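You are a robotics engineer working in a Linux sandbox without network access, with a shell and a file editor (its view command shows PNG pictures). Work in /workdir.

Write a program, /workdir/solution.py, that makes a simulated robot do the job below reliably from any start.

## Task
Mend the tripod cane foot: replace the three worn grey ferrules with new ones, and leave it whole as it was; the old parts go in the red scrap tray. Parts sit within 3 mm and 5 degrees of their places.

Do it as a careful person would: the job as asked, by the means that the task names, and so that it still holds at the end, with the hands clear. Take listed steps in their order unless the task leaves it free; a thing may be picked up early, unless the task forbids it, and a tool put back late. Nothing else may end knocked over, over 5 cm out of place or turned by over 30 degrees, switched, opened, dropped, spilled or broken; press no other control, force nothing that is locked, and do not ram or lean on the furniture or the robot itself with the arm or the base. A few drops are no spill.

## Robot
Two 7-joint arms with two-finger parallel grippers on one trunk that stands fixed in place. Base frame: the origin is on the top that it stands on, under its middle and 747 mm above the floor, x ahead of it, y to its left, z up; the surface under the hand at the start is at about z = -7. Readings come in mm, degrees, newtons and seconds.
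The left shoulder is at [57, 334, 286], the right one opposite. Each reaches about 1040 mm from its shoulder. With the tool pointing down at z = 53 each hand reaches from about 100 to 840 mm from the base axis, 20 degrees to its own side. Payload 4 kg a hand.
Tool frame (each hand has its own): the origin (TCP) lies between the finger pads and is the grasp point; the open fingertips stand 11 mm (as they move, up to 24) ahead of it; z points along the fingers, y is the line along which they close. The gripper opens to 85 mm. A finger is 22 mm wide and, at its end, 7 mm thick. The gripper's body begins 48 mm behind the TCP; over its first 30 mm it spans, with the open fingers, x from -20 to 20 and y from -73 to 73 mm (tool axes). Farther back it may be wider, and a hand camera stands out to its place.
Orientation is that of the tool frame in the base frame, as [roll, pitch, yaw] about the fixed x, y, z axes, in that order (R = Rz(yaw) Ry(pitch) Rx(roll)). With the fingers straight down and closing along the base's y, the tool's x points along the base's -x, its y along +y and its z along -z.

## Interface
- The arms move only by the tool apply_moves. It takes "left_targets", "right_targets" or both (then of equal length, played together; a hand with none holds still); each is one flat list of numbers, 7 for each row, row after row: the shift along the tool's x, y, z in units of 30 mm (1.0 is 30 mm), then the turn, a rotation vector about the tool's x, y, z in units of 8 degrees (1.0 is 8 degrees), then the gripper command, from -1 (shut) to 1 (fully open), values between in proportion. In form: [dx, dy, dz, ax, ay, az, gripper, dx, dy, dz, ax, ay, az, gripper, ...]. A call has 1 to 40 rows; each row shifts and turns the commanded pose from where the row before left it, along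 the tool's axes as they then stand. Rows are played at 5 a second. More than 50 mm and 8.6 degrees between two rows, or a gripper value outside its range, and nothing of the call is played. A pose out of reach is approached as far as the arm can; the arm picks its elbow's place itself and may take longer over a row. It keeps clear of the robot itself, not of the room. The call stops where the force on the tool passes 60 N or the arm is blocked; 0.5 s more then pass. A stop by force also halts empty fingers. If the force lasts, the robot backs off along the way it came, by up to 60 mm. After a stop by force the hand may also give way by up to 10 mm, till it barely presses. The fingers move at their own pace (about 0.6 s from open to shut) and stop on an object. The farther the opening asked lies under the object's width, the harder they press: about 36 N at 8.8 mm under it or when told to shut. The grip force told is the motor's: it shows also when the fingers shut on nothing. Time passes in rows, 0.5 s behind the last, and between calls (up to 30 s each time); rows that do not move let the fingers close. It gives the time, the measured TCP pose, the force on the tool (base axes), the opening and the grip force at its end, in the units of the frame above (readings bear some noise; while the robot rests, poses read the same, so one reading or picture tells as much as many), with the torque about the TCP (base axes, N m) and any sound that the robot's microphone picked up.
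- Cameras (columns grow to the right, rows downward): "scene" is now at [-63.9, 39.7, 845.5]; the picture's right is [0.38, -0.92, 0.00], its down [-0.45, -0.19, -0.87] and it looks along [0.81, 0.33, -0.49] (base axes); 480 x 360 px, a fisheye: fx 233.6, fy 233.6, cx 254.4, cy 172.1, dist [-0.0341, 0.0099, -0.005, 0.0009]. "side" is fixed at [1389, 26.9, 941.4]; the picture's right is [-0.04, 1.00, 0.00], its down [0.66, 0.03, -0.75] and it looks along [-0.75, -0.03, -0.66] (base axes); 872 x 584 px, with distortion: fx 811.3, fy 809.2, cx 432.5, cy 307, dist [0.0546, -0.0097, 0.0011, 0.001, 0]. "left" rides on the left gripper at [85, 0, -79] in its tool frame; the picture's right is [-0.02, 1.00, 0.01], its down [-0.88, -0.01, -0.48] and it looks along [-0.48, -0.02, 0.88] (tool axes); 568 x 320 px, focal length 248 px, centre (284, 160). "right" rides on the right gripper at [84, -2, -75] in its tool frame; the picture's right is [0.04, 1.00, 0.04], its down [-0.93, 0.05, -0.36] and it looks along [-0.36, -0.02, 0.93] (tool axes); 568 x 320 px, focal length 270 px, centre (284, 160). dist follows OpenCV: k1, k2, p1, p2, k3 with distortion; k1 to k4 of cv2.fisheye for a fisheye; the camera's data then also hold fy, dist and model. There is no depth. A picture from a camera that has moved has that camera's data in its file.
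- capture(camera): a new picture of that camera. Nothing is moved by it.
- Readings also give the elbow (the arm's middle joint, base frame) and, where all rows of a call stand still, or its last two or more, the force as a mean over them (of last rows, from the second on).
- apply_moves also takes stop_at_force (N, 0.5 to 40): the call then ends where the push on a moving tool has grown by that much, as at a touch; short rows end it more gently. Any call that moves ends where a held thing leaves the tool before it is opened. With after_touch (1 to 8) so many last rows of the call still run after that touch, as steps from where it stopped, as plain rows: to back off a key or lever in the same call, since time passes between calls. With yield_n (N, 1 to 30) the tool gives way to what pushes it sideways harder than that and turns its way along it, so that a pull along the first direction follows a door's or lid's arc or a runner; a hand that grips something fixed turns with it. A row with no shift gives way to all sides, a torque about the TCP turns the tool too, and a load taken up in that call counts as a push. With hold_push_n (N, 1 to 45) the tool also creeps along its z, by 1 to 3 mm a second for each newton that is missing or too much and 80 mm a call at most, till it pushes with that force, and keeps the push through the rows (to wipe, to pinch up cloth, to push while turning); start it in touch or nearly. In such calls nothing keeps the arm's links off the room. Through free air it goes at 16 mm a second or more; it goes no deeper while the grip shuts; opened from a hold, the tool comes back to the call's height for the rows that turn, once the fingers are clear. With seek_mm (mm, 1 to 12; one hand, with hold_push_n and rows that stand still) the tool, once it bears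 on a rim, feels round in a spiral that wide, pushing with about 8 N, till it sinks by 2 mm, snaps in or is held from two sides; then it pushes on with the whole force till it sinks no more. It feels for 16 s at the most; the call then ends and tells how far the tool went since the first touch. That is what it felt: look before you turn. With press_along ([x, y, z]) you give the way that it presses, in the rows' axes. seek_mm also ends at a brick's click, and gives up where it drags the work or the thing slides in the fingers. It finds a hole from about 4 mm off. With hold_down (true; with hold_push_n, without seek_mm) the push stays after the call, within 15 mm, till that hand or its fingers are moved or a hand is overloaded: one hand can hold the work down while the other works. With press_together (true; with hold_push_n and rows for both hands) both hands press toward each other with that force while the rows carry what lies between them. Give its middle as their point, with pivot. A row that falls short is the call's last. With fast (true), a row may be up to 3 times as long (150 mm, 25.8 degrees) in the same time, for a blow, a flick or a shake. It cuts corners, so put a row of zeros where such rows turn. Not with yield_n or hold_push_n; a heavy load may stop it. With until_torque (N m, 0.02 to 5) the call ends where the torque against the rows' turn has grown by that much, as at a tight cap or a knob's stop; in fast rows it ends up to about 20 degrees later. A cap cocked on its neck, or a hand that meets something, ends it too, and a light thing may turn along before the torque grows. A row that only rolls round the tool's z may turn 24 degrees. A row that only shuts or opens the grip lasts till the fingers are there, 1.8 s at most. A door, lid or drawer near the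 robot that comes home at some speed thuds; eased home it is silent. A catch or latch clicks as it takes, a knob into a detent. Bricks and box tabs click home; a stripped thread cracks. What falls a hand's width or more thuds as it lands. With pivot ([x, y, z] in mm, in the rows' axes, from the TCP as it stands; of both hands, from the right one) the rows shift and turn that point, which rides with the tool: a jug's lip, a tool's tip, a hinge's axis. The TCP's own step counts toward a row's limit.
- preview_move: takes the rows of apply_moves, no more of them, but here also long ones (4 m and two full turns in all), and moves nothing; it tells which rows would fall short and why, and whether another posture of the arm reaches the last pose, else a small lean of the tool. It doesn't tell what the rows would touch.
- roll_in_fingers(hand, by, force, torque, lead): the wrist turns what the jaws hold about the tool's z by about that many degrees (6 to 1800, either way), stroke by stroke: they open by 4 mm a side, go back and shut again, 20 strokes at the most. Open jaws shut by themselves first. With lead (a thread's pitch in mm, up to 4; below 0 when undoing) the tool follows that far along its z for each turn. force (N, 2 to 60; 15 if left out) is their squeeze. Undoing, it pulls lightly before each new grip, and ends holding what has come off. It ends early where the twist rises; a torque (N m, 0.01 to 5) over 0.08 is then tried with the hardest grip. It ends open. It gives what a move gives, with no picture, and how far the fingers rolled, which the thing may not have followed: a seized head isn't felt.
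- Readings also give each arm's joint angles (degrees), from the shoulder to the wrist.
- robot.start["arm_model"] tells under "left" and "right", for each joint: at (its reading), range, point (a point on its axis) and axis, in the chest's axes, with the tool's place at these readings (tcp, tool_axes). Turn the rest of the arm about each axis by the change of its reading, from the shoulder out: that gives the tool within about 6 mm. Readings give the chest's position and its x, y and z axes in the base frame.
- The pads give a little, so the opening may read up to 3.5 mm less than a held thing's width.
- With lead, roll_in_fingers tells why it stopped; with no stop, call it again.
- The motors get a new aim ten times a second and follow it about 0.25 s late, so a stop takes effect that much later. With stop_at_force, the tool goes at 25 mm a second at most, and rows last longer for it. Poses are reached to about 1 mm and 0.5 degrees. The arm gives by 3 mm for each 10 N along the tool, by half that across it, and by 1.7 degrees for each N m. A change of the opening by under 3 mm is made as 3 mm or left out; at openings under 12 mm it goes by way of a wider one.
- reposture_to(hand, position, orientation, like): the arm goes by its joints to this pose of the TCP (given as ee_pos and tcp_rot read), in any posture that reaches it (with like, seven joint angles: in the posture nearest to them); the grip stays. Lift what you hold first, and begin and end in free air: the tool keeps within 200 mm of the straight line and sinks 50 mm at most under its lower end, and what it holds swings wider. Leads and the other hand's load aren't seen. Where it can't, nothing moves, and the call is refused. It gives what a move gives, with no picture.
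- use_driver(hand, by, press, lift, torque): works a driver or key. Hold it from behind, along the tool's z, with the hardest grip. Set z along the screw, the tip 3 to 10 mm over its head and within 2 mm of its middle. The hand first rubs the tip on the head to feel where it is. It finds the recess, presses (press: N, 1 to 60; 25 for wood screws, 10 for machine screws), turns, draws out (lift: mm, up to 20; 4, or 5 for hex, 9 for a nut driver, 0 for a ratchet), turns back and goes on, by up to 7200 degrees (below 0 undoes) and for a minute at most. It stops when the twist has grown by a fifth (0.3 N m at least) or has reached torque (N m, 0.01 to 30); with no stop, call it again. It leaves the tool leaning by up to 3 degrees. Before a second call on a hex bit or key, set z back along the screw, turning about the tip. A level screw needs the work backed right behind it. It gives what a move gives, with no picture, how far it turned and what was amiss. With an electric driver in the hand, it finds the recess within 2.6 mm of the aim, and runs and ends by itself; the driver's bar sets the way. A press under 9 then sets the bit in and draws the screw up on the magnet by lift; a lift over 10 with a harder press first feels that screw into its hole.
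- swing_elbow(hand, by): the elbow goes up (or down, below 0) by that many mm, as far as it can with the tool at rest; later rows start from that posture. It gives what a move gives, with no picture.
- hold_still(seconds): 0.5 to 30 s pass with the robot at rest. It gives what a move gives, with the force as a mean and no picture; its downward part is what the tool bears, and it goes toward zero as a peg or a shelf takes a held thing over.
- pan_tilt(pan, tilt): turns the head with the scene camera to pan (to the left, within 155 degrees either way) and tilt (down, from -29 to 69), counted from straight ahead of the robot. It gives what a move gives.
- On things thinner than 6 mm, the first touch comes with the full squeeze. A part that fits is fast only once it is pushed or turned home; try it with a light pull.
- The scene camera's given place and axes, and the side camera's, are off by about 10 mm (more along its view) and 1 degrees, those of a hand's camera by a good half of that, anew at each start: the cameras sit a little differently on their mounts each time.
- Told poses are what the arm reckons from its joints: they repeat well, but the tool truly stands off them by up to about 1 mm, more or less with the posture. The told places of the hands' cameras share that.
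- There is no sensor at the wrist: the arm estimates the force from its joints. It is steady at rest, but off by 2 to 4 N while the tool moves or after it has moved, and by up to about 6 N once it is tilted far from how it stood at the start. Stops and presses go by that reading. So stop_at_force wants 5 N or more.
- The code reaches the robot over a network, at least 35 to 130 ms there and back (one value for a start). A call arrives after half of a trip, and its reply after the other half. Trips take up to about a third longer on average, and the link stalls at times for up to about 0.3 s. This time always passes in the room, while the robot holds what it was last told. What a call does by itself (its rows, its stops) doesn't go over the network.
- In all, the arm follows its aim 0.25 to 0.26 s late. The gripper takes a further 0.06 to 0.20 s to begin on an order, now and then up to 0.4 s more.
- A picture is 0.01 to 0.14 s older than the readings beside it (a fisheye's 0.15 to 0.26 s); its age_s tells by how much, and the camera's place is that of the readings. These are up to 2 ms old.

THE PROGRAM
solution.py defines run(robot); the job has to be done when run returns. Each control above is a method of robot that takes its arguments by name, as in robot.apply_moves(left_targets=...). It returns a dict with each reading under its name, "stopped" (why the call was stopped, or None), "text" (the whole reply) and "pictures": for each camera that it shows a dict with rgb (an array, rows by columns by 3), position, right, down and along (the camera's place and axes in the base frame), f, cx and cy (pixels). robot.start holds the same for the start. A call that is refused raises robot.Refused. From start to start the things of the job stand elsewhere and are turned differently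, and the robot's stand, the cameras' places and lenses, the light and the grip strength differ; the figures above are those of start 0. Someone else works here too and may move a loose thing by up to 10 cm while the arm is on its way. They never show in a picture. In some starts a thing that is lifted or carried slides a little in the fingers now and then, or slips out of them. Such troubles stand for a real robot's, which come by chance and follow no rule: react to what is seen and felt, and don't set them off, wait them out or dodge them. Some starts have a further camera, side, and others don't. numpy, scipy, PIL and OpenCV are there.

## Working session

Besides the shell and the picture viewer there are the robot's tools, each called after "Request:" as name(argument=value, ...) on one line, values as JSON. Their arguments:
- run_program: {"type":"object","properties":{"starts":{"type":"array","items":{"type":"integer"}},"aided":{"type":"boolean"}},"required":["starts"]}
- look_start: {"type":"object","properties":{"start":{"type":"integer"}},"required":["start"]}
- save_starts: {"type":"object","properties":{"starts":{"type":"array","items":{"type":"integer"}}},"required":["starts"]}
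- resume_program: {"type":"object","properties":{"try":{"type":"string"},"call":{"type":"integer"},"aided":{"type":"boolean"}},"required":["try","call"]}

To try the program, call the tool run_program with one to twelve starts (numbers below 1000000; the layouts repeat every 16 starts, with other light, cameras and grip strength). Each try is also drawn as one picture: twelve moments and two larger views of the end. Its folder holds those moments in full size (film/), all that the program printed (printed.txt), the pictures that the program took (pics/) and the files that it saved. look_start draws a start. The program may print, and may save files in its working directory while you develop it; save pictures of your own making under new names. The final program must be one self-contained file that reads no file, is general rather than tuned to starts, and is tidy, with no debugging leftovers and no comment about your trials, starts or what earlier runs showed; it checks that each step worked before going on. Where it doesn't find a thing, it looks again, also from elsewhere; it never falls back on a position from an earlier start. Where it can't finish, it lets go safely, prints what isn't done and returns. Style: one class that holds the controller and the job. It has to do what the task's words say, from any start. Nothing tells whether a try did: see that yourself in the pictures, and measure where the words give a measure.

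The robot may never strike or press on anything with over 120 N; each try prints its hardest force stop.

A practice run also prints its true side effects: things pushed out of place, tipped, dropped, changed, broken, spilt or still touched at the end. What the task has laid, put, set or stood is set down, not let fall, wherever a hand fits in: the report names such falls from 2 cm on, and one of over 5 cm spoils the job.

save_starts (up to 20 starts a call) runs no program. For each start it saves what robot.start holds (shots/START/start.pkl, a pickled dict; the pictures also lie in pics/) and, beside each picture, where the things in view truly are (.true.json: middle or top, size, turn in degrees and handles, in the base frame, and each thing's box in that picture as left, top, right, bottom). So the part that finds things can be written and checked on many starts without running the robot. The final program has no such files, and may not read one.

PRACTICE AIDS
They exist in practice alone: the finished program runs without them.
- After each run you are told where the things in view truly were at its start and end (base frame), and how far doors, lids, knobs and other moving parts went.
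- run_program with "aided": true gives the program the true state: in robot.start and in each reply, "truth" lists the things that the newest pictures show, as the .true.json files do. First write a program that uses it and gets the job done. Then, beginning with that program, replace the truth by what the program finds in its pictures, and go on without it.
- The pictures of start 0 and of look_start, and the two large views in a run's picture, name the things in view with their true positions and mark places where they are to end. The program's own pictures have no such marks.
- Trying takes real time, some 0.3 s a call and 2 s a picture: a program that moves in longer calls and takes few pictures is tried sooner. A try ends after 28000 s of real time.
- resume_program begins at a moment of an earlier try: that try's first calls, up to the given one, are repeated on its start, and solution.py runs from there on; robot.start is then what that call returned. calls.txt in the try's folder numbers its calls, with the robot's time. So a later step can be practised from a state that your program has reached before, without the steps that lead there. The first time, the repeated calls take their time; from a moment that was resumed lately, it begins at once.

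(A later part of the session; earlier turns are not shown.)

```bash
cd /workdir && ls && cat lib.py && cat arm.py && cat last.sh mos.py summ.py
```

```text
arm.py
e1.py
e2.py
e3.py
e4.py
e5.py
e6.py
e7.py
e8.py
grid.py
last.sh
lib.py
m0.png
m1.png
m2.png
mos.py
ov.py
pics
runs
shots
solution.py
start0
summ.py
import numpy as np, cv2, pickle, time
from scipy.spatial.transform import Rotation as Rot
DOWN=np.diag([-1.,1,-1])
def down(yaw): return Rot.from_euler('z',yaw,degrees=True).as_matrix()@DOWN
class C:
    def __init__(s,robot):
        s.r=robot; s.last=robot.start; s.truth=robot.start.get('truth')
        s.grip={h:(1.0 if robot.start[h+'_gripper_force']<3 and robot.start[h+'_grip_width']>80 else (-1.0 if robot.start[h+'_gripper_force']>3 else robot.start[h+'_grip_width']/42.5-1)) for h in('left','right')}; s.n=0
    def pose(s,h): return np.array(s.last[h+'_ee_pos'],float),Rot.from_euler('xyz',s.last[h+'_tcp_rot'],degrees=True).as_matrix()
    def take(s,o):
        s.last=o
        if o.get('truth'): s.truth=o['truth']
        return o
    def say(s,h,tag=''):
        o=s.last
        extra=[l for l in o['text'].split('\n') if not l.startswith(('left_','right_','clock','chest','head'))]
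        print(tag,h,'t',o['clock'],o[h+'_ee_pos'],o[h+'_tcp_rot'],'F',o[h+'_contact_force'],'T',o[h+'_ft_torque'],'w',o[h+'_grip_width'],o[h+'_gripper_force'],'stop',o['stopped'],extra)
    def rows(s,h,p=None,R=None,step=40,turn=8,n=1):
        p0,R0=s.pose(h)
        p=p0 if p is None else np.array(p,float); R=R0 if R is None else R
        rv=Rot.from_matrix(R0.T@R).as_rotvec()
        n=int(max(n,np.ceil(np.linalg.norm(p-p0)/step),np.ceil(np.degrees(np.linalg.norm(rv))/turn)))
        rows=[]
        for i in range(n):
            Ri=R0@Rot.from_rotvec(rv*i/n).as_matrix()
            rows+=list(Ri.T@(p-p0)/n/30)+list(np.degrees(rv)/n/8)+[s.grip[h]]
        return [float(x) for x in rows]
    def go(s,h,p=None,R=None,w=None,step=40,turn=8,n=1,tag='go',still=0,**kw):
        if w is not None: s.grip[h]=float(np.clip(w/42.5-1,-1,1))
        rows=s.rows(h,p,R,step,turn,n)+[0,0,0,0,0,0,s.grip[h]]*still
        s.take(s.r.apply_moves(**{h+'_targets':rows},**kw)); s.say(h,tag); return s.last
    def by(s,h,d,**kw): return s.go(h,s.pose(h)[0]+d,**kw)
    def cap(s,cam,name=None):
        o=s.r.capture(camera=cam)
        if o.get('truth'): s.truth=o['truth']
        pic=o['pictures'][cam]; s.n+=1
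        pickle.dump(dict(pic=pic,truth=o.get('truth'),last={k:v for k,v in s.last.items() if k!='pictures'}),open(f'cap_{s.n:03d}_{cam}_{name or ""}.pkl','wb'))
        return pic
    def things(s,name): return [t for t in s.truth if t['name']==name]
    def show(s):
        for t in s.truth:
            if any(k in t['name'] for k in('ferrule','tripod')): print('    ',{k:v for k,v in t.items() if k not in('box','size')})
SH={'left':np.array([57,334,286.]),'right':np.array([57,-334,286.])}
D0=np.diag([1.,-1,-1])
def orient(az,lean=0,roll=0): return Rot.from_euler('ZYX',[az,-lean,roll],degrees=True).as_matrix()@D0
def swtw(h,p,R):
    ax=np.cross([0,0,-1],R[:,2]); n=np.linalg.norm(ax)
    sw=ax/max(n,1e-9)*np.arctan2(n,-R[2,2])
    x=Rot.from_rotvec(-sw).apply(R[:,0]); w=p-310*R[:,2]-SH[h]
    psi=np.degrees(np.arctan2(w[1],w[0]))+(-12 if h=='left' else 12)
    return sw,psi+(np.degrees(np.arctan2(x[1],x[0]))-psi+180)%360-180
def rows(s,h,p=None,R=None,step=40,turn=8,n=1):
    p0,R0=s.pose(h)
    p=p0 if p is None else np.array(p,float); R=R0 if R is None else R
    s0,t0=swtw(h,p0,R0); s1,t1=swtw(h,p,R)
    n=int(max(n,np.ceil(np.linalg.norm(p-p0)/step),np.ceil(np.hypot(t1-t0,np.degrees(np.linalg.norm(s1-s0)))/turn)))
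    out=[]; Ri=R0
    for i in range(1,n+1):
        Rn=Rot.from_rotvec(s0+(s1-s0)*i/n).as_matrix()@orient(t0+(t1-t0)*i/n)
        out+=list(Ri.T@(p-p0)/n/30)+list(Rot.from_matrix(Ri.T@Rn).as_rotvec(degrees=True)/8)+[s.grip[h]]; Ri=Rn
    return [float(x) for x in out]
C.rows=rows
def show(s,k=('ferrule','tripod')):
    print('     ',[(t['name'][:4],t['centre'],t['tilt']) for t in s.truth if any(a in t['name'] for a in k)])
C.show=show
def say(s,h,tag=''):
    o=s.last
    extra=[l for l in o['text'].split('\n') if not l.startswith(('left_','right_','clock','chest','head')) and 'joints allow' not in l]
    print(tag,h,'t',o['clock'],o[h+'_ee_pos'],o[h+'_tcp_rot'],'F',o[h+'_contact_force'],'T',o[h+'_ft_torque'],'w',o[h+'_grip_width'],o[h+'_gripper_force'],o['stopped'] or '',extra or '')
C.say=say
import pickle,numpy as np
from lib import *
d=pickle.load(open('shots/14/start.pkl','rb'))
def fk(h,q):
    m=d['arm_model'][h]; P=np.array(m['point']+[m['tcp']])+d['chest position']; A=np.array(m['axis']); T=np.array(m['tool_axes']).T
    for i in range(7):
        R=Rot.from_rotvec(A[i]*np.radians(q[i]-m['at'][i])).as_matrix()
        P[i+1:]=(P[i+1:]-P[i])@R.T+P[i]; A[i+1:]=A[i+1:]@R.T; T=R@T
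    return P,A,T
M=[1.377,1.164,1.164,.93,.678,.678,1.55]; FR=[.57,.47,.56,.56,.6,.43,.55]
def torque(h,q,F):
    P,A,T=fk(h,q); com=[P[i]+FR[i]*(P[i+1]-P[i]) for i in range(7)]
    com[6]=P[7]-135*T[:,2]
    g=[A[i]@sum(np.cross(com[j]-P[i],[0,0,-9.81*M[j]]) for j in range(i,7))/1000 for i in range(7)]
    f=[A[i]@np.cross(P[7]-P[i],F)/1000 for i in range(7)]
    return np.array(g),np.array(f)
if __name__=='__main__':
    q=[9.5, 47.4, 0.7, 74.8, -21.4, 64.9, -63.9]
    print(fk('right',q)[0].round()); g,f=torque('right',q,[4.7,4.1,-29]); print(g.round(1),f.round(1),(g+f).round(1))
    # simple model: max lift over lean / swivel
    def lift(r,lean,side,sw):
        S=np.array([0,0,286.]); p=np.array([r,0,108.]); z=Rot.from_euler('yx',[-lean,side],degrees=True).apply([0,0,-1.]); W=p-310*z
        D=np.linalg.norm(W-S); u=(W-S)/D
        if D>725: return 0,-1
        a=np.arccos((421**2+D*D-314**2)/(2*421*D)); up=np.array([0,0,1.])-u[2]*u; up/=np.linalg.norm(up); up=Rot.from_rotvec(u*np.radians(sw)).apply(up)
        E=S+421*(np.cos(a)*u+np.sin(a)*up); un=lambda v:v/np.linalg.norm(v)
        pts=[S+.24*(E-S),S+.78*(E-S),E+.37*(W-E),E+.87*(W-E),W+.15*(p-W),W+.56*(p-W)]; m=M[1:]
        J=[(S,un(np.cross([0,0,1],E-S)),0),(S,un(E-S),1),(E,un(np.cross(E-S,W-E)),2),(E,un(W-E),3),(W,un(np.cross(W-E,z)),4)]
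        o=[]
        for (c,ax,k),lim in zip(J,[39,39,39,9,9]):
            g=ax@sum(np.cross(pts[j]-c,[0,0,-9.81*m[j]]) for j in range(k,6))/1000; f=ax@np.cross(p-c,[0,0,-1])/1000
            o.append((lim-g*np.sign(f))/max(abs(f),1e-6))
        return min(o),np.argmin(o)+2
    for r in (450,500,560,620,680):
        print('r',r)
        for lean,side in ((0,0),(10,0),(20,0),(30,0),(0,20),(0,-20),(20,20),(20,-20)):
            print('  ',lean,side,['%3.0f/%d'%lift(r,lean,side,s) for s in (0,20,40,60,80,100)])
d=$(ls -d /workdir/runs/* | tail -1); echo $d; cut -c1-${1:-260} $d/printed.txt; ls $d/pics | grep png | tr '\n' ' '
import sys,cv2,numpy as np
# usage: mos.py cols scale file[:x0,y0,x1,y1] ...
cols=int(sys.argv[1]); W=int(sys.argv[2]); ims=[]
for a in sys.argv[3:]:
    f,*c=a.split(':'); im=cv2.imread(f)
    if c:
        x0,y0,x1,y1=map(int,c[0].split(',')); im=im[y0:y1,x0:x1]
    im=cv2.resize(im,(W,int(W*im.shape[0]/im.shape[1])),interpolation=cv2.INTER_CUBIC)
    im=(255*(im/255.)**0.75).astype('u1')
    cv2.putText(im,f.split('/')[-1],(4,16),0,.5,(0,255,255),1); ims.append(im)
rows=[]
for i in range(0,len(ims),cols):
    r=ims[i:i+cols]; H=max(x.shape[0] for x in r)
    r=[np.pad(x,((0,H-x.shape[0]),(0,0),(0,0))) for x in r]+[np.zeros((H,W,3),'u1')]*(cols-len(r))
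    rows.append(np.hstack(r))
cv2.imwrite('/workdir/m0.png',np.vstack(rows))
import pickle, json, glob, sys, numpy as np
for s in map(int,sys.argv[1:]):
    d=pickle.load(open(f'shots/{s}/start.pkl','rb'))
    T={}
    for f in glob.glob(f'shots/{s}/pics/*.true.json'):
        for t in json.load(open(f))['things']:
            T[(t['name'],tuple(t.get('centre',t.get('top'))))]=t
    print('==',s,list(d['pictures']), d['left_ee_pos'], d['right_ee_pos'], [(k,v['rgb'].shape,v['f']) for k,v in d['pictures'].items()])
    for k in sorted(T):
        t=T[k]; print('   ',k,t.get('size'),t.get('yaw'),t.get('tilt'),t.get('foot_top_z'))
```

```bash
cd /workdir && for f in e4.py e5.py e6.py e7.py e8.py; do echo "#### $f"; cat $f; done
```

```text
#### e4.py
def run(robot):
    c=C(robot); c.show()
    W=sorted([np.array(t['centre']) for t in c.things('worn grey ferrule')],key=lambda p:p[1])
    hub=np.mean(W,0); p=W[0]; az=np.degrees(np.arctan2(*(p-hub)[1::-1])); e=(p-hub)/95; top=p+[0,0,18.7]
    Rw=orient(az,-20); g=top-[0,0,7]-4*Rw[:,2]
    c.go('right',g+[0,0,60]+40*e,Rw,w=56); print(c.last['right_joint angles'])
    c.go('left',[450,200,300],orient(-30),w=32)
    Rh=orient(az+180,-35); q=top-30*e-[0,0,64]-19*Rh[:,2]
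    c.go('left',q+[0,0,100],Rh); print(c.last['left_joint angles'])
    c.go('left',q+[0,0,20],Rh,step=20)
    c.go('left',q,Rh,step=5,stop_at_force=8)
    c.go('left',w=0)
    c.cap('side'); c.show(); c.cap('left')
    h='right'
    c.go(h,g+[0,0,40],Rw,step=15)
    c.go(h,g,Rw,step=10); c.go(h,w=0); c.cap('side'); c.cap(h); c.show()
    for i in range(8):
        n=3
        o=robot.apply_moves(left_targets=c.rows('left',c.pose('left')[0]+[0,0,-2],n=n),right_targets=c.rows(h,c.pose(h)[0]+[0,0,3],n=n)); c.take(o)
        c.say(h,'pull'); c.say('left','    ')
        if o['stopped'] or (i>2 and o['right_contact_force'][2]>-6): break
    c.cap('side'); c.show(); c.cap(h); print(c.last['right_joint angles'])
#### e5.py
def run(robot):
    c=C(robot); h='right'; c.say(h); c.say('left')
    c.go(h,w=50)
    c.take(robot.swing_elbow(hand=h,by=-130)); c.say(h,'swing'); print(c.last['right_elbow'],c.last['right_joint angles'])
    c.go(h,w=0); print(c.last['right_elbow'])
    for i in range(12):
        n=3
        o=robot.apply_moves(left_targets=c.rows('left',c.pose('left')[0]+[0,0,-2.5],n=n),right_targets=c.rows(h,c.pose(h)[0]+[0,0,3],n=n)); c.take(o)
        c.say(h,'pull'); c.say('left','    '); print(c.last['right_elbow'])
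        if o['stopped'] or (i>2 and o['right_contact_force'][2]>-6): break
    c.cap('side'); c.show(); c.cap(h); print(c.last['right_joint angles'])
#### e6.py
def run(robot):
    c=C(robot); h='right'
    c.by('left',[0,0,14],n=5); c.by(h,[0,0,40],step=10)
    c.by('left',[0,0,3],n=2);
    c.go('left',w=32); c.by(h,[20,-50,20]); c.by('left',[0,0,100],step=20); c.go('left',[450,250,250],orient(-30))
    c.cap('side'); c.show()
    tray=np.array(c.things('scrap')[0]['top']); W=[np.array(t['centre']) for t in c.things('worn grey ferrule') if t['centre'][2]<100]
    W.sort(key=lambda p:p[0]); leg=W[0]+Rot.from_euler('z',-60,degrees=True).apply(W[1]-W[0]); leg[2]=111; print(leg)
    R=orient(-18,-20)
    c.go(h,[tray[0],tray[1],170],R); print(c.last['right_elbow'])
    c.go(h,tray+[0,0,45],R,step=20); c.cap(h)
    c.by(h,[0,0,-20],step=2,stop_at_force=5,tag='touch'); c.cap('side'); c.show()
    c.go(h,w=50); c.by(h,[0,0,150],step=20); c.cap('side'); c.show(); c.cap(h)
    N=min([np.array(t['centre']) for t in c.things('new black ferrule')],key=lambda p:p[0])
    R=orient(100)
    c.go(h,N+[0,0,170],R,w=56); c.cap(h); print(c.last['right_elbow'])
    c.go(h,N+[0,0,60],R); c.cap(h)
    c.go(h,N+[0,0,15],R,step=10); c.go(h,w=0); c.by(h,[0,0,140]); c.cap(h); c.cap('side'); c.show()
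    R=orient(20)
    c.go(h,leg+[0,0,60],R); c.go(h,leg+[0,0,35],R); c.cap(h); c.cap('side'); c.show()
    c.by(h,[0,0,-40],step=2,stop_at_force=6,tag='touch'); c.cap(h); c.cap('side'); c.show()
    for i in range(14):
        c.by(h,[0,0,-3],n=3,tag='push')
        if c.last['right_contact_force'][2]>48: break
    c.cap(h); c.cap('side'); c.show()
#### e7.py
def run(robot):
    c=C(robot); h='right'; leg=np.array([588.1,-145,111]); hub=np.array([547.7,-59,38]); e=(leg-hub)*[1,1,0]/95
    for w in (36,32,28,24,40,31):
        c.go(h,w=w,still=2,tag=f'w{w}')
    c.by(h,[0,0,140]); c.cap(h); c.cap('side'); c.show()
    R=orient(-65)
    c.go(h,leg+[0,0,60],R); c.go(h,leg+[0,0,35],R)
    c.go('left',w=0)
    Rh=orient(115,-20); tip=hub-20*e
    c.go('left',tip-24*Rh[:,2]+[0,0,110],Rh)
    c.go('left',tip-24*Rh[:,2]+[0,0,10],Rh,step=20)
    c.by('left',[0,0,-20],step=2,stop_at_force=6,tag='touch')
    for i in range(4):
        F=np.array(c.last['left_contact_force']); c.by('left',(F-[0,0,35])*[.25,.25,.4],n=3,tag='hold')
    c.cap(h); c.cap('side'); c.show(); c.cap('left')
    c.by(h,[0,0,-40],step=2,stop_at_force=6,tag='touch'); c.cap(h); c.cap('side'); c.show()
    for i in range(18):
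        c.by(h,[0,0,-3],n=3,tag='push')
        if i%3==2: c.cap('side'); c.show()
        if c.last['right_contact_force'][2]>48 or c.pose(h)[0][2]<95: break
    c.cap(h); c.cap('side'); c.show()
#### e8.py
def run(robot):
    c=C(robot); h='right'
    c.go(h,w=0); c.cap(h)
    for i in range(18):
        c.by(h,[0,0,-3],n=3,tag='push')
        if i%3==2: c.cap('side'); c.show()
        if c.last['right_contact_force'][2]>50 or c.pose(h)[0][2]<95: break
    c.cap(h); c.cap('side'); c.show(); print([t for t in c.truth if 'ferr' in t['name'] and t['centre'][2]>80])
    for i in range(6):
        F=np.array(c.last['right_contact_force']); c.by(h,(F-[0,0,-10 if i>2 else 0])*[.2,.2,.4],n=4,tag='ease')
    c.cap('side'); c.show()
```

View /workdir/start0/pics/000_side.png

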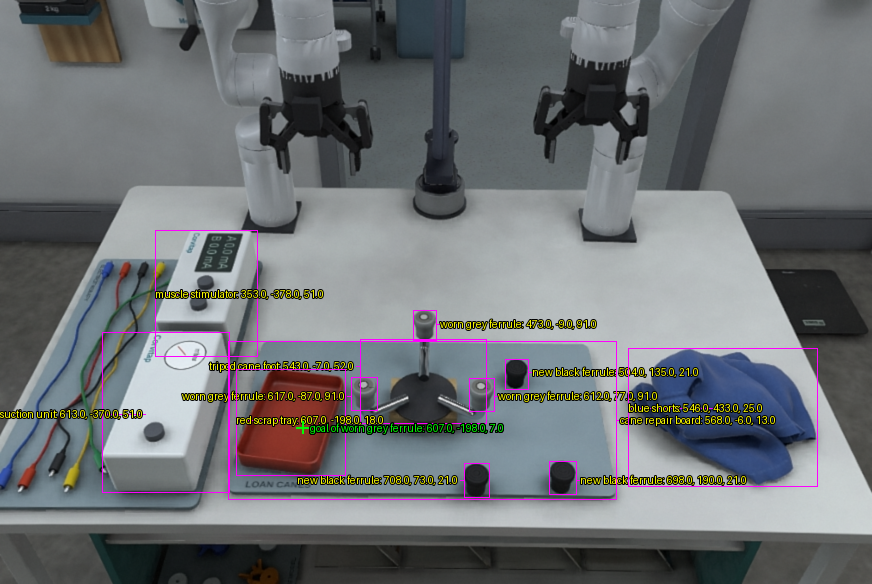

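```bash
cd /workdir && cat > lay.py <<'E'
import pickle, json, glob, sys, numpy as np
def lay(s):
    T={}
    for f in glob.glob(f'/workdir/shots/{s}/pics/*.true.json'):
        for t in json.load(open(f))['things']:
            T[(t['name'],tuple(t.get('centre',t.get('top'))))]=t
    return list(T.values())
if __name__=='__main__':
  for s in range(16):
    L=lay(s); g=lambda n:[t for t in L if t['name']==n]
    W=[t['centre'] for t in g('worn grey ferrule')]
    print(s,'hub',np.mean(W,0).round().astype(int),'W',[tuple(int(x) for x in w[:2]) for w in W],'N',[tuple(int(x) for x in t['centre']) for t in g('new black ferrule')],'tray',[(tuple(int(x) for x in t['centre'][:2]),round(t['yaw'])) for t in g('red scrap tray')])
E
python lay.py; python summ.py 0 | cut -c1-200; python - <<'E'
import pickle
d=pickle.load(open('/workdir/shots/14/start.pkl','rb'))
print(d.keys()); print(d['arm_model']); print({k:{a:(b if a!='rgb' else b.shape) for a,b in v.items()} for k,v in d['pictures'].items()})
E
```

```text
0 hub [567  -6  91] W [(617, -87), (612, 77), (473, -9)] N [(698, 190, 21), (708, 73, 21), (504, 135, 21)] tray [((607, -198), -97)]
1 hub [456 -23  95] W [(519, -94), (486, 67), (364, -42)] N [(590, -79, 25), (564, 72, 25), (412, 219, 25)] tray [((476, -228), -73)]
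2 hub [493 -37  92] W [(546, -115), (534, 48), (398, -43)] N [(591, 38, 22), (612, 143, 22), (522, 208, 22)] tray [((487, -210), -93)]
3 hub [556  17  97] W [(617, -55), (588, 107), (463, 0)] N [(678, 20, 27), (686, 138, 27), (444, 110, 27)] tray [((590, -166), -83)]
4 hub [470 -20  89] W [(533, -90), (499, 70), (377, -39)] N [(582, 155, 19), (501, 149, 19), (385, 163, 19)] tray [((487, -188), -86)]
5 hub [538 -15  89] W [(621, -61), (537, 80), (457, -63)] N [(598, 95, 19), (539, 182, 19), (355, 7, 19)] tray [((629, -181), 134)]
6 hub [564 -42  97] W [(619, -120), (604, 44), (470, -50)] N [(620, 105, 27), (502, 128, 27), (401, 133, 27)] tray [((578, -231), 102)]
7 hub [495 -52  94] W [(550, -130), (535, 34), (401, -61)] N [(612, -37, 24), (485, 184, 24), (377, 142, 24)] tray [((486, -230), -83)]
8 hub [512  18  90] W [(557, -66), (562, 98), (418, 21)] N [(683, 157, 10), (636, 93, 20), (466, 167, 20)] tray [((499, -187), -90)]
9 hub [567 -41  92] W [(608, -127), (621, 37), (473, -34)] N [(733, -44, 12), (746, 70, 12), (507, 217, 22)] tray [((553, -227), 74)]
10 hub [524 -23  95] W [(578, -101), (565, 63), (430, -31)] N [(625, -74, 25), (626, 199, 25), (395, 193, 25)] tray [((531, -218), -72)]
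11 hub [548  29  93] W [(590, -56), (601, 107), (454, 36)] N [(700, 115, 23), (666, 54, 23), (428, 212, 23)] tray [((506, -151), -94)]
12 hub [542  87  90] W [(599, 12), (578, 174), (448, 74)] N [(643, 186, 20), (564, 225, 20), (381, 287, 20)] tray [((612, -93), 97)]
13 hub [490  -5  93] W [(548, -79), (525, 83), (396, -18)] N [(616, -100, 23), (595, 44, 23), (343, 171, 23)] tray [((488, -196), -85)]
14 hub [546 -56  92] W [(586, -142), (601, 22), (452, -47)] N [(672, 157, 22), (563, 81, 22), (416, 32, 22)] tray [((515, -234), -108)]
15 hub [460 -16  90] W [(520, -90), (494, 72), (366, -31)] N [(601, -47, 20), (415, 204, 20), (544, 250, 20)] tray [((472, -205), -71)]
== 0 ['scene', 'right', 'left', 'side'] [410.0, 207.8, 363.2] [433.1, -153.5, 350.8] [('scene', (360, 480, 3), 233.6), ('right', (320, 568, 3), 269.8), ('left', (320, 568, 3), 248.5), ('side', (584, 8
    ('blue shorts', (546.0, 433.0, 25.0)) None None None None
    ('cane repair board', (568.0, -6.0, 13.0)) [540.0, 300.0, 40.0] 92.0 0 [-7.0, 33.0]
    ('muscle stimulator', (353.0, -378.0, 51.0)) [240.0, 110.0, 97.0] 2.0 0 [3.0, 100.0]
    ('new black ferrule', (504.0, 135.0, 21.0)) [34.0, 34.0, 37.0] 67.0 0 [3.0, 40.0]
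    ('new black ferrule', (698.0, 190.0, 21.0)) [34.0, 34.0, 37.0] -128.0 0 [3.0, 40.0]
    ('new black ferrule', (708.0, 73.0, 21.0)) [34.0, 34.0, 37.0] 115.0 0 [3.0, 40.0]
    ('red scrap tray', (607.0, -198.0, 18.0)) [120.0, 170.0, 30.0] -97.0 0 [3.0, 33.0]
    ('scrap', (607.0, -198.0, 7.0)) [114.0, 164.0] -97.0 None None
    ('suction unit', (613.0, -370.0, 51.0)) [240.0, 110.0, 97.0] 2.0 0 [3.0, 100.0]
    ('tripod cane foot', (543.0, -7.0, 52.0)) [187.0, 163.0, 94.0] 92.0 0 [5.0, 99.0]
    ('worn grey ferrule', (473.0, -9.0, 91.0)) [34.0, 34.0, 37.0] 92.0 0 [73.0, 110.0]
    ('worn grey ferrule', (612.0, 77.0, 91.0)) [34.0, 34.0, 37.0] 92.0 0 [73.0, 110.0]
    ('worn grey ferrule', (617.0, -87.0, 91.0)) [34.0, 34.0, 37.0] 92.0 0 [73.0, 110.0]
dict_keys(['stopped', 'text', 'clock', 'left_ee_pos', 'left_tcp_rot', 'left_contact_force', 'left_ft_torque', 'left_grip_width', 'left_gripper_force', 'left_joint angles', 'left_elbow', 'right_ee_pos', 'right_tcp_rot', 'right_contact_force', 'right_ft_torque', 'right_grip_width', 'right_gripper_force', 'right_joint angles', 'right_elbow', 'chest position', 'chest axes', 'head pan, tilt', 'pictures', 'arm_model'])
{'left': {'at': [-0.78, 20.22, -39.26, 84.23, 12.84, 80.13, 141.09], 'range': [[-175.0, 175.0], [-126.0, 126.0], [-175.0, 175.0], [2.0, 145.0], [-175.0, 175.0], [-117.0, 117.0], [-175.0, 175.0]], 'point': [[60.0, 330.0, -128.3], [59.9, 335.4, 0.0], [132.5, 342.7, 197.5], [201.5, 338.8, 396.3], [357.5, 204.7, 361.8], [438.5, 139.0, 343.6], [438.4, 138.9, 176.2]], 'axis': [[0.0, 0.0, -1.0], [-0.0137, 0.9999, 0.0], [0.3455, 0.0047, 0.9384], [0.5832, 0.7824, -0.2187], [0.7662, -0.6192, -0.1718], [0.6286, 0.7778, 0.0003], [-0.0001, 0.0005, -1.0]], 'slides': [False, False, False, False, False, False, False], 'tcp': [438.4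, 139.0, 34.1], 'tool_axes': [[-1.0, 0.0006, 0.0001], [0.0006, 1.0, 0.0005], [-0.0001, 0.0005, -1.0]]}, 'right': {'at': [-24.44, 15.97, -59.88, 80.52, 13.77, 91.21, 145.77], 'range': [[-175.0, 175.0], [-126.0, 126.0], [-175.0, 175.0], [2.0, 145.0], [-175.0, 175.0], [-117.0, 117.0], [-175.0, 175.0]], 'point': [[60.0, -330.0, -128.3], [57.8, -334.9, 0.0], [107.8, -364.6, 202.3], [157.0, -383.5, 406.1], [326.0, -261.4, 412.2], [413.5, -201.9, 414.5], [413.6, -201.6, 247.1]], 'axis': [[0.0, 0.0, 1.0], [0.4137, 0.9104, 0.0], [-0.2505, 0.1138, -0.9614], [-0.5494, 0.8009, 0.238], [-0.8275, -0.5611, -0.0221], [-0.5612, 0.8277, 0.0], [-0.0008, -0.0005, 1.0]], 'slides': [False, False, False, False, False, False, False], 'tcp': [413.7, -201.5, 105.0], 'tool_axes': [[-1.0, 0.0015, -0.0008], [0.0015, 1.0, 0.0005], [0.0008, 0.0005, -1.0]]}}
{'scene': {'position': array([-97. ,   9.3, 787.5]), 'right': array([ 0.1451, -0.9894,  0.    ]), 'down': array([-0.9126, -0.1339, -0.3862]), 'along': array([ 0.3822,  0.0561, -0.9224]), 'f': 221.8, 'cx': 236.5, 'cy': 181.2, 'fy': 221.7, 'dist': array([-0.0156, -0.0019, -0.0015, -0.0002]), 'model': 'fisheye', 'age_s': 0.21, 'rgb': (360, 480, 3)}, 'right': {'position': array([ 335.4, -206.4,  463.3]), 'right': array([-0.0989,  0.9948,  0.024 ]), 'down': array([0.8843, 0.0768, 0.4606]), 'along': array([ 0.4563,  0.0668, -0.8874]), 'f': 252.0, 'cx': 284.0, 'cy': 160.0, 'age_s': 0.053, 'rgb': (320, 568, 3)}, 'left': {'position': array([353.1, 136.2, 396.1]), 'right': array([-2.980e-02,  9.995e-01, -9.000e-04]), 'down': array([0.9009, 0.0273, 0.4331]), 'along': array([ 0.4329,  0.0121, -0.9014]), 'f': 277.7, 'cx': 284.0, 'cy': 160.0, 'age_s': 0.027, 'rgb': (320, 568, 3)}, 'side': {'position': array([1060.9,  -13.1,  738.6]), 'right': array([-0.0207,  0.9998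,  0.    ]), 'down': array([ 0.7045,  0.0146, -0.7096]), 'along': array([-0.7094, -0.0147, -0.7046]), 'f': 723.4, 'cx': 430.3, 'cy': 283.5, 'fy': 725.5, 'dist': array([ 0.0426,  0.0027, -0.0002, -0.0001,  0.    ]), 'model': 'radial', 'age_s': 0.072, 'rgb': (584, 872, 3)}}
```

```bash
cd /workdir && ls runs/* | head -80; ls runs/002*/pics runs/003*/pics
```

```text
runs/002_start14:
calls.txt
cap_001_right_.pkl
cap_002_right_.pkl
cap_003_right_.pkl
cap_004_side_.pkl
cap_005_right_.pkl
cap_006_side_.pkl
cap_007_side_.pkl
cap_008_side_.pkl
cap_009_side_.pkl
cap_010_side_.pkl
cap_011_side_.pkl
cap_012_side_.pkl
film
film.png
pics
printed.txt
solution.py

runs/003_start0:
calls.txt
cap_001_side_w85.pkl
cap_002_side_w55.pkl
cap_003_side_w34.pkl
cap_004_side_w0.pkl
cap_005_side_s0.pkl
cap_006_side_b0.pkl
film
film.png
pics
printed.txt
solution.py

runs/005_start14:
calls.txt
cap_001_side_.pkl
cap_002_left_.pkl
cap_003_side_.pkl
cap_004_right_.pkl
cap_005_side_.pkl
cap_006_right_.pkl
cap_007_right_.pkl
cap_008_left_.pkl
cap_009_right_.pkl
cap_010_side_.pkl
cap_011_side_.pkl
cap_012_right_.pkl
film
film.png
pics
printed.txt
solution.py

runs/006_start0:
calls.txt
cap_001_side_s0.pkl
cap_002_side_s0.pkl
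cap_003_side_s0.pkl
film
film.png
pics
printed.txt
solution.py

runs/007_start14:
calls.txt
cap_001_side_.pkl
cap_002_left_.pkl
cap_003_side_.pkl
cap_004_right_.pkl
cap_005_side_.pkl
cap_006_right_.pkl
film
film.png
pics
printed.txt
solution.py

runs/008_start14:
runs/002_start14/pics:
000_left.json
000_left.png
000_right.json
000_right.png
000_scene.json
000_scene.png
000_side.json
000_side.png
002_right.json
002_right.png
004_right.json
004_right.png
006_right.json
006_right.png
007_side.json
007_side.png
010_right.json
010_right.png
011_side.json
011_side.png
013_side.json
013_side.png
015_side.json
015_side.png
018_side.json
018_side.png
020_side.json
020_side.png
022_side.json
022_side.png
027_side.json
027_side.png

runs/003_start0/pics:
000_left.json
000_left.png
000_right.json
000_right.png
000_scene.json
000_scene.png
000_side.json
000_side.png
004_side.json
004_side.png
006_side.json
006_side.png
008_side.json
008_side.png
010_side.json
010_side.png
012_side.json
012_side.png
015_side.json
015_side.png
020_left.json
020_left.png
```

```bash
cd /workdir && python mos.py 2 760 runs/002_start14/pics/002_right.png runs/002_start14/pics/004_right.png runs/002_start14/pics/006_right.png runs/002_start14/pics/010_right.png runs/005_start14/pics/*left.png && cp m0.png m1.png; ls runs/011*/pics runs/010*/pics | grep png | tr '\n' ' '
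```

```text
042_side.png 045_right.png 048_side.png 051_side.png 052_right.png 055_right.png 057_right.png 062_right.png 063_side.png 067_right.png 068_side.png 070_right.png 071_side.png 088_right.png 089_side.png 070_right.png 071_side.png 085_right.png 086_side.png 087_left.png 090_right.png 091_side.png 095_side.png 100_side.png 102_right.png 103_side.png 
```

View /workdir/m1.png

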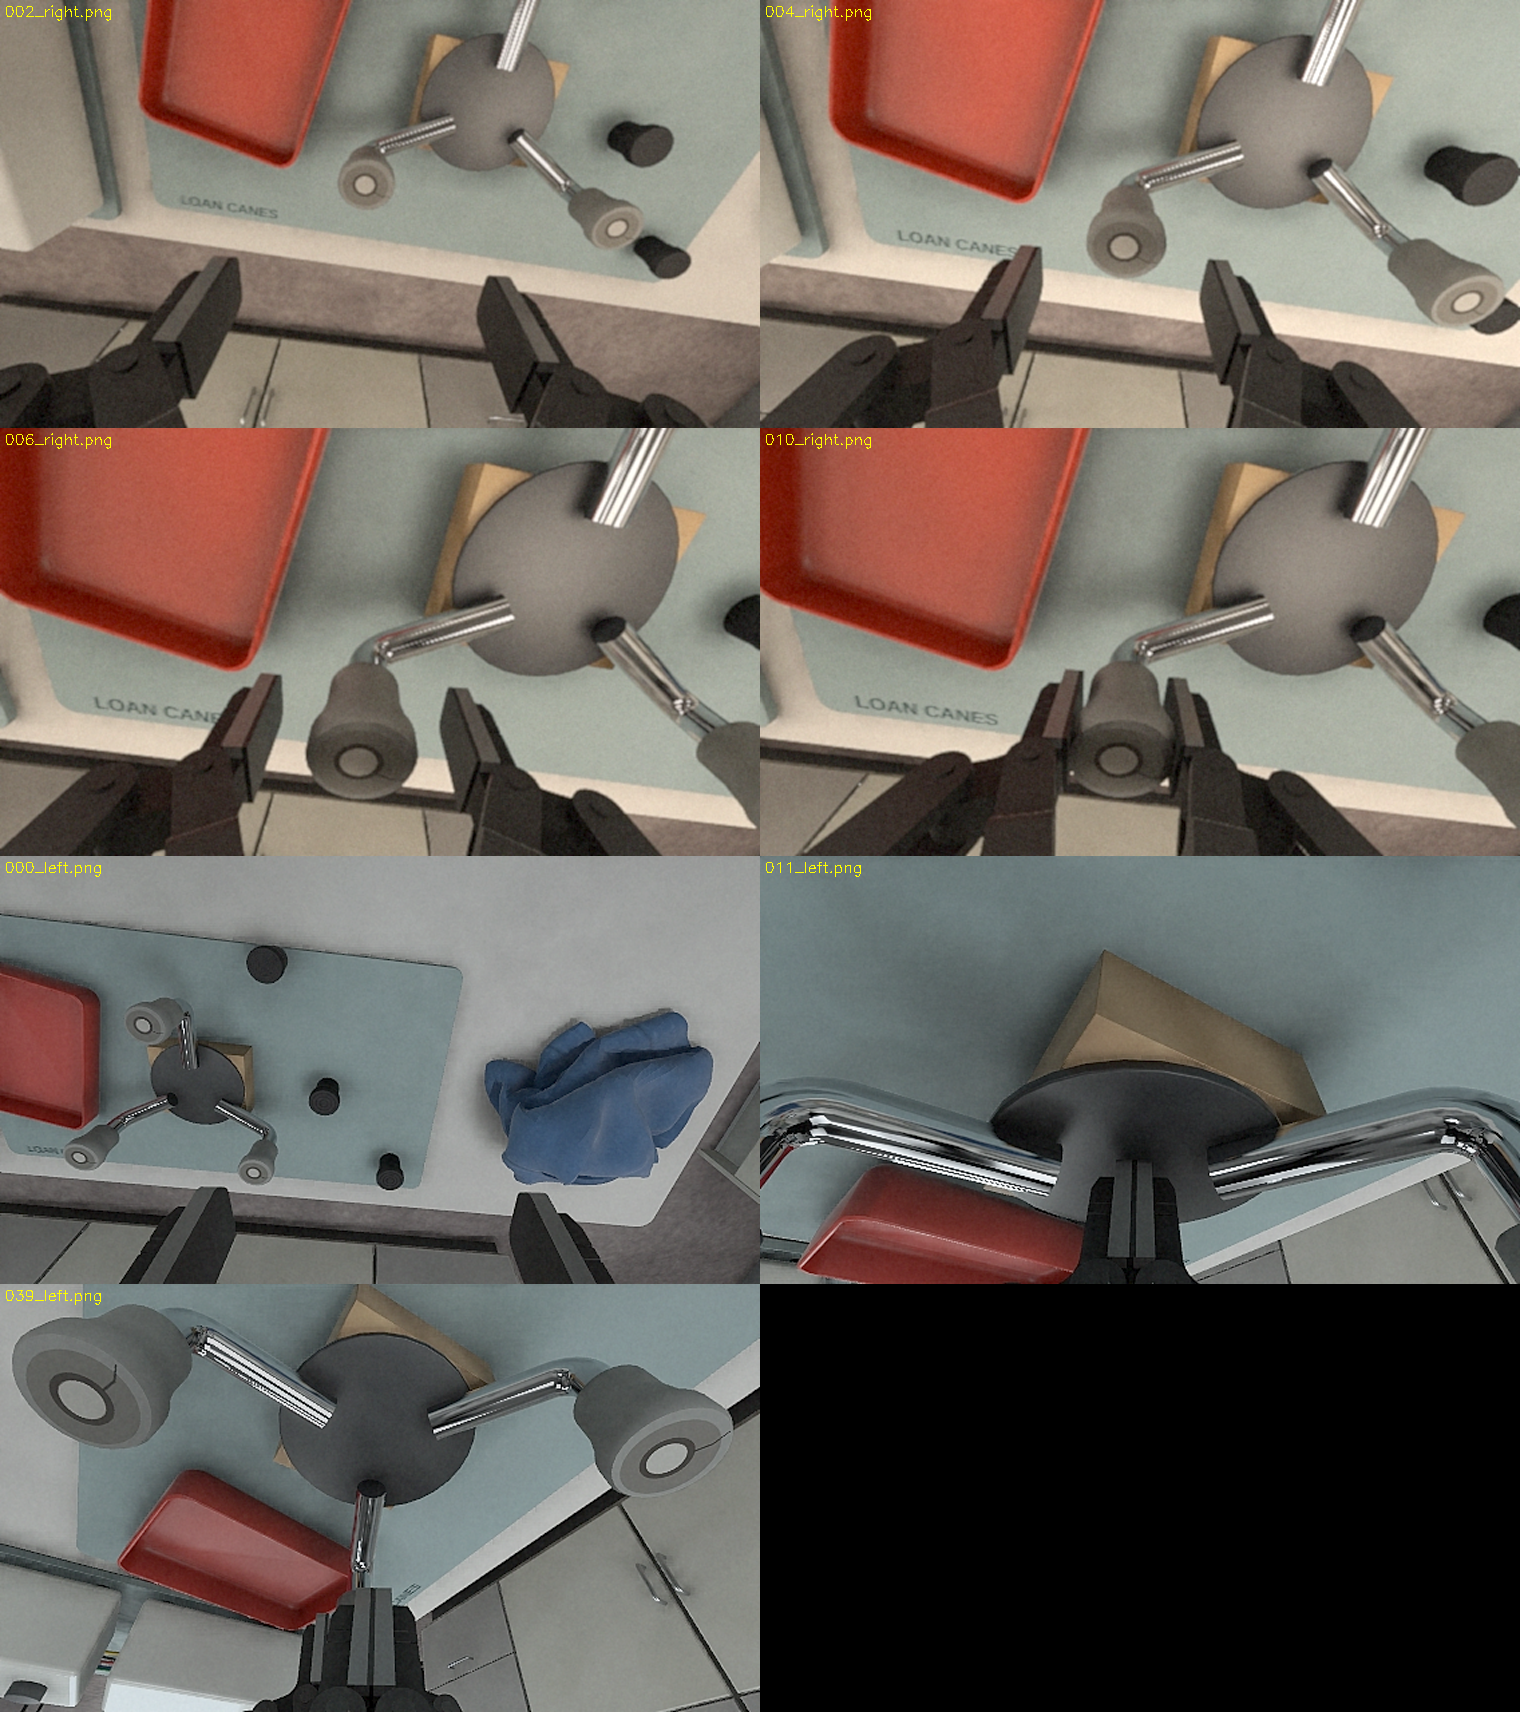

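```bash
cd /workdir && python mos.py 2 760 runs/010*/pics/0{45,52,55,57,62,67}_right.png runs/011*/pics/0{85,90}_right.png runs/011*/pics/087_left.png runs/011*/pics/102_right.png
```

```text
(no output)
```

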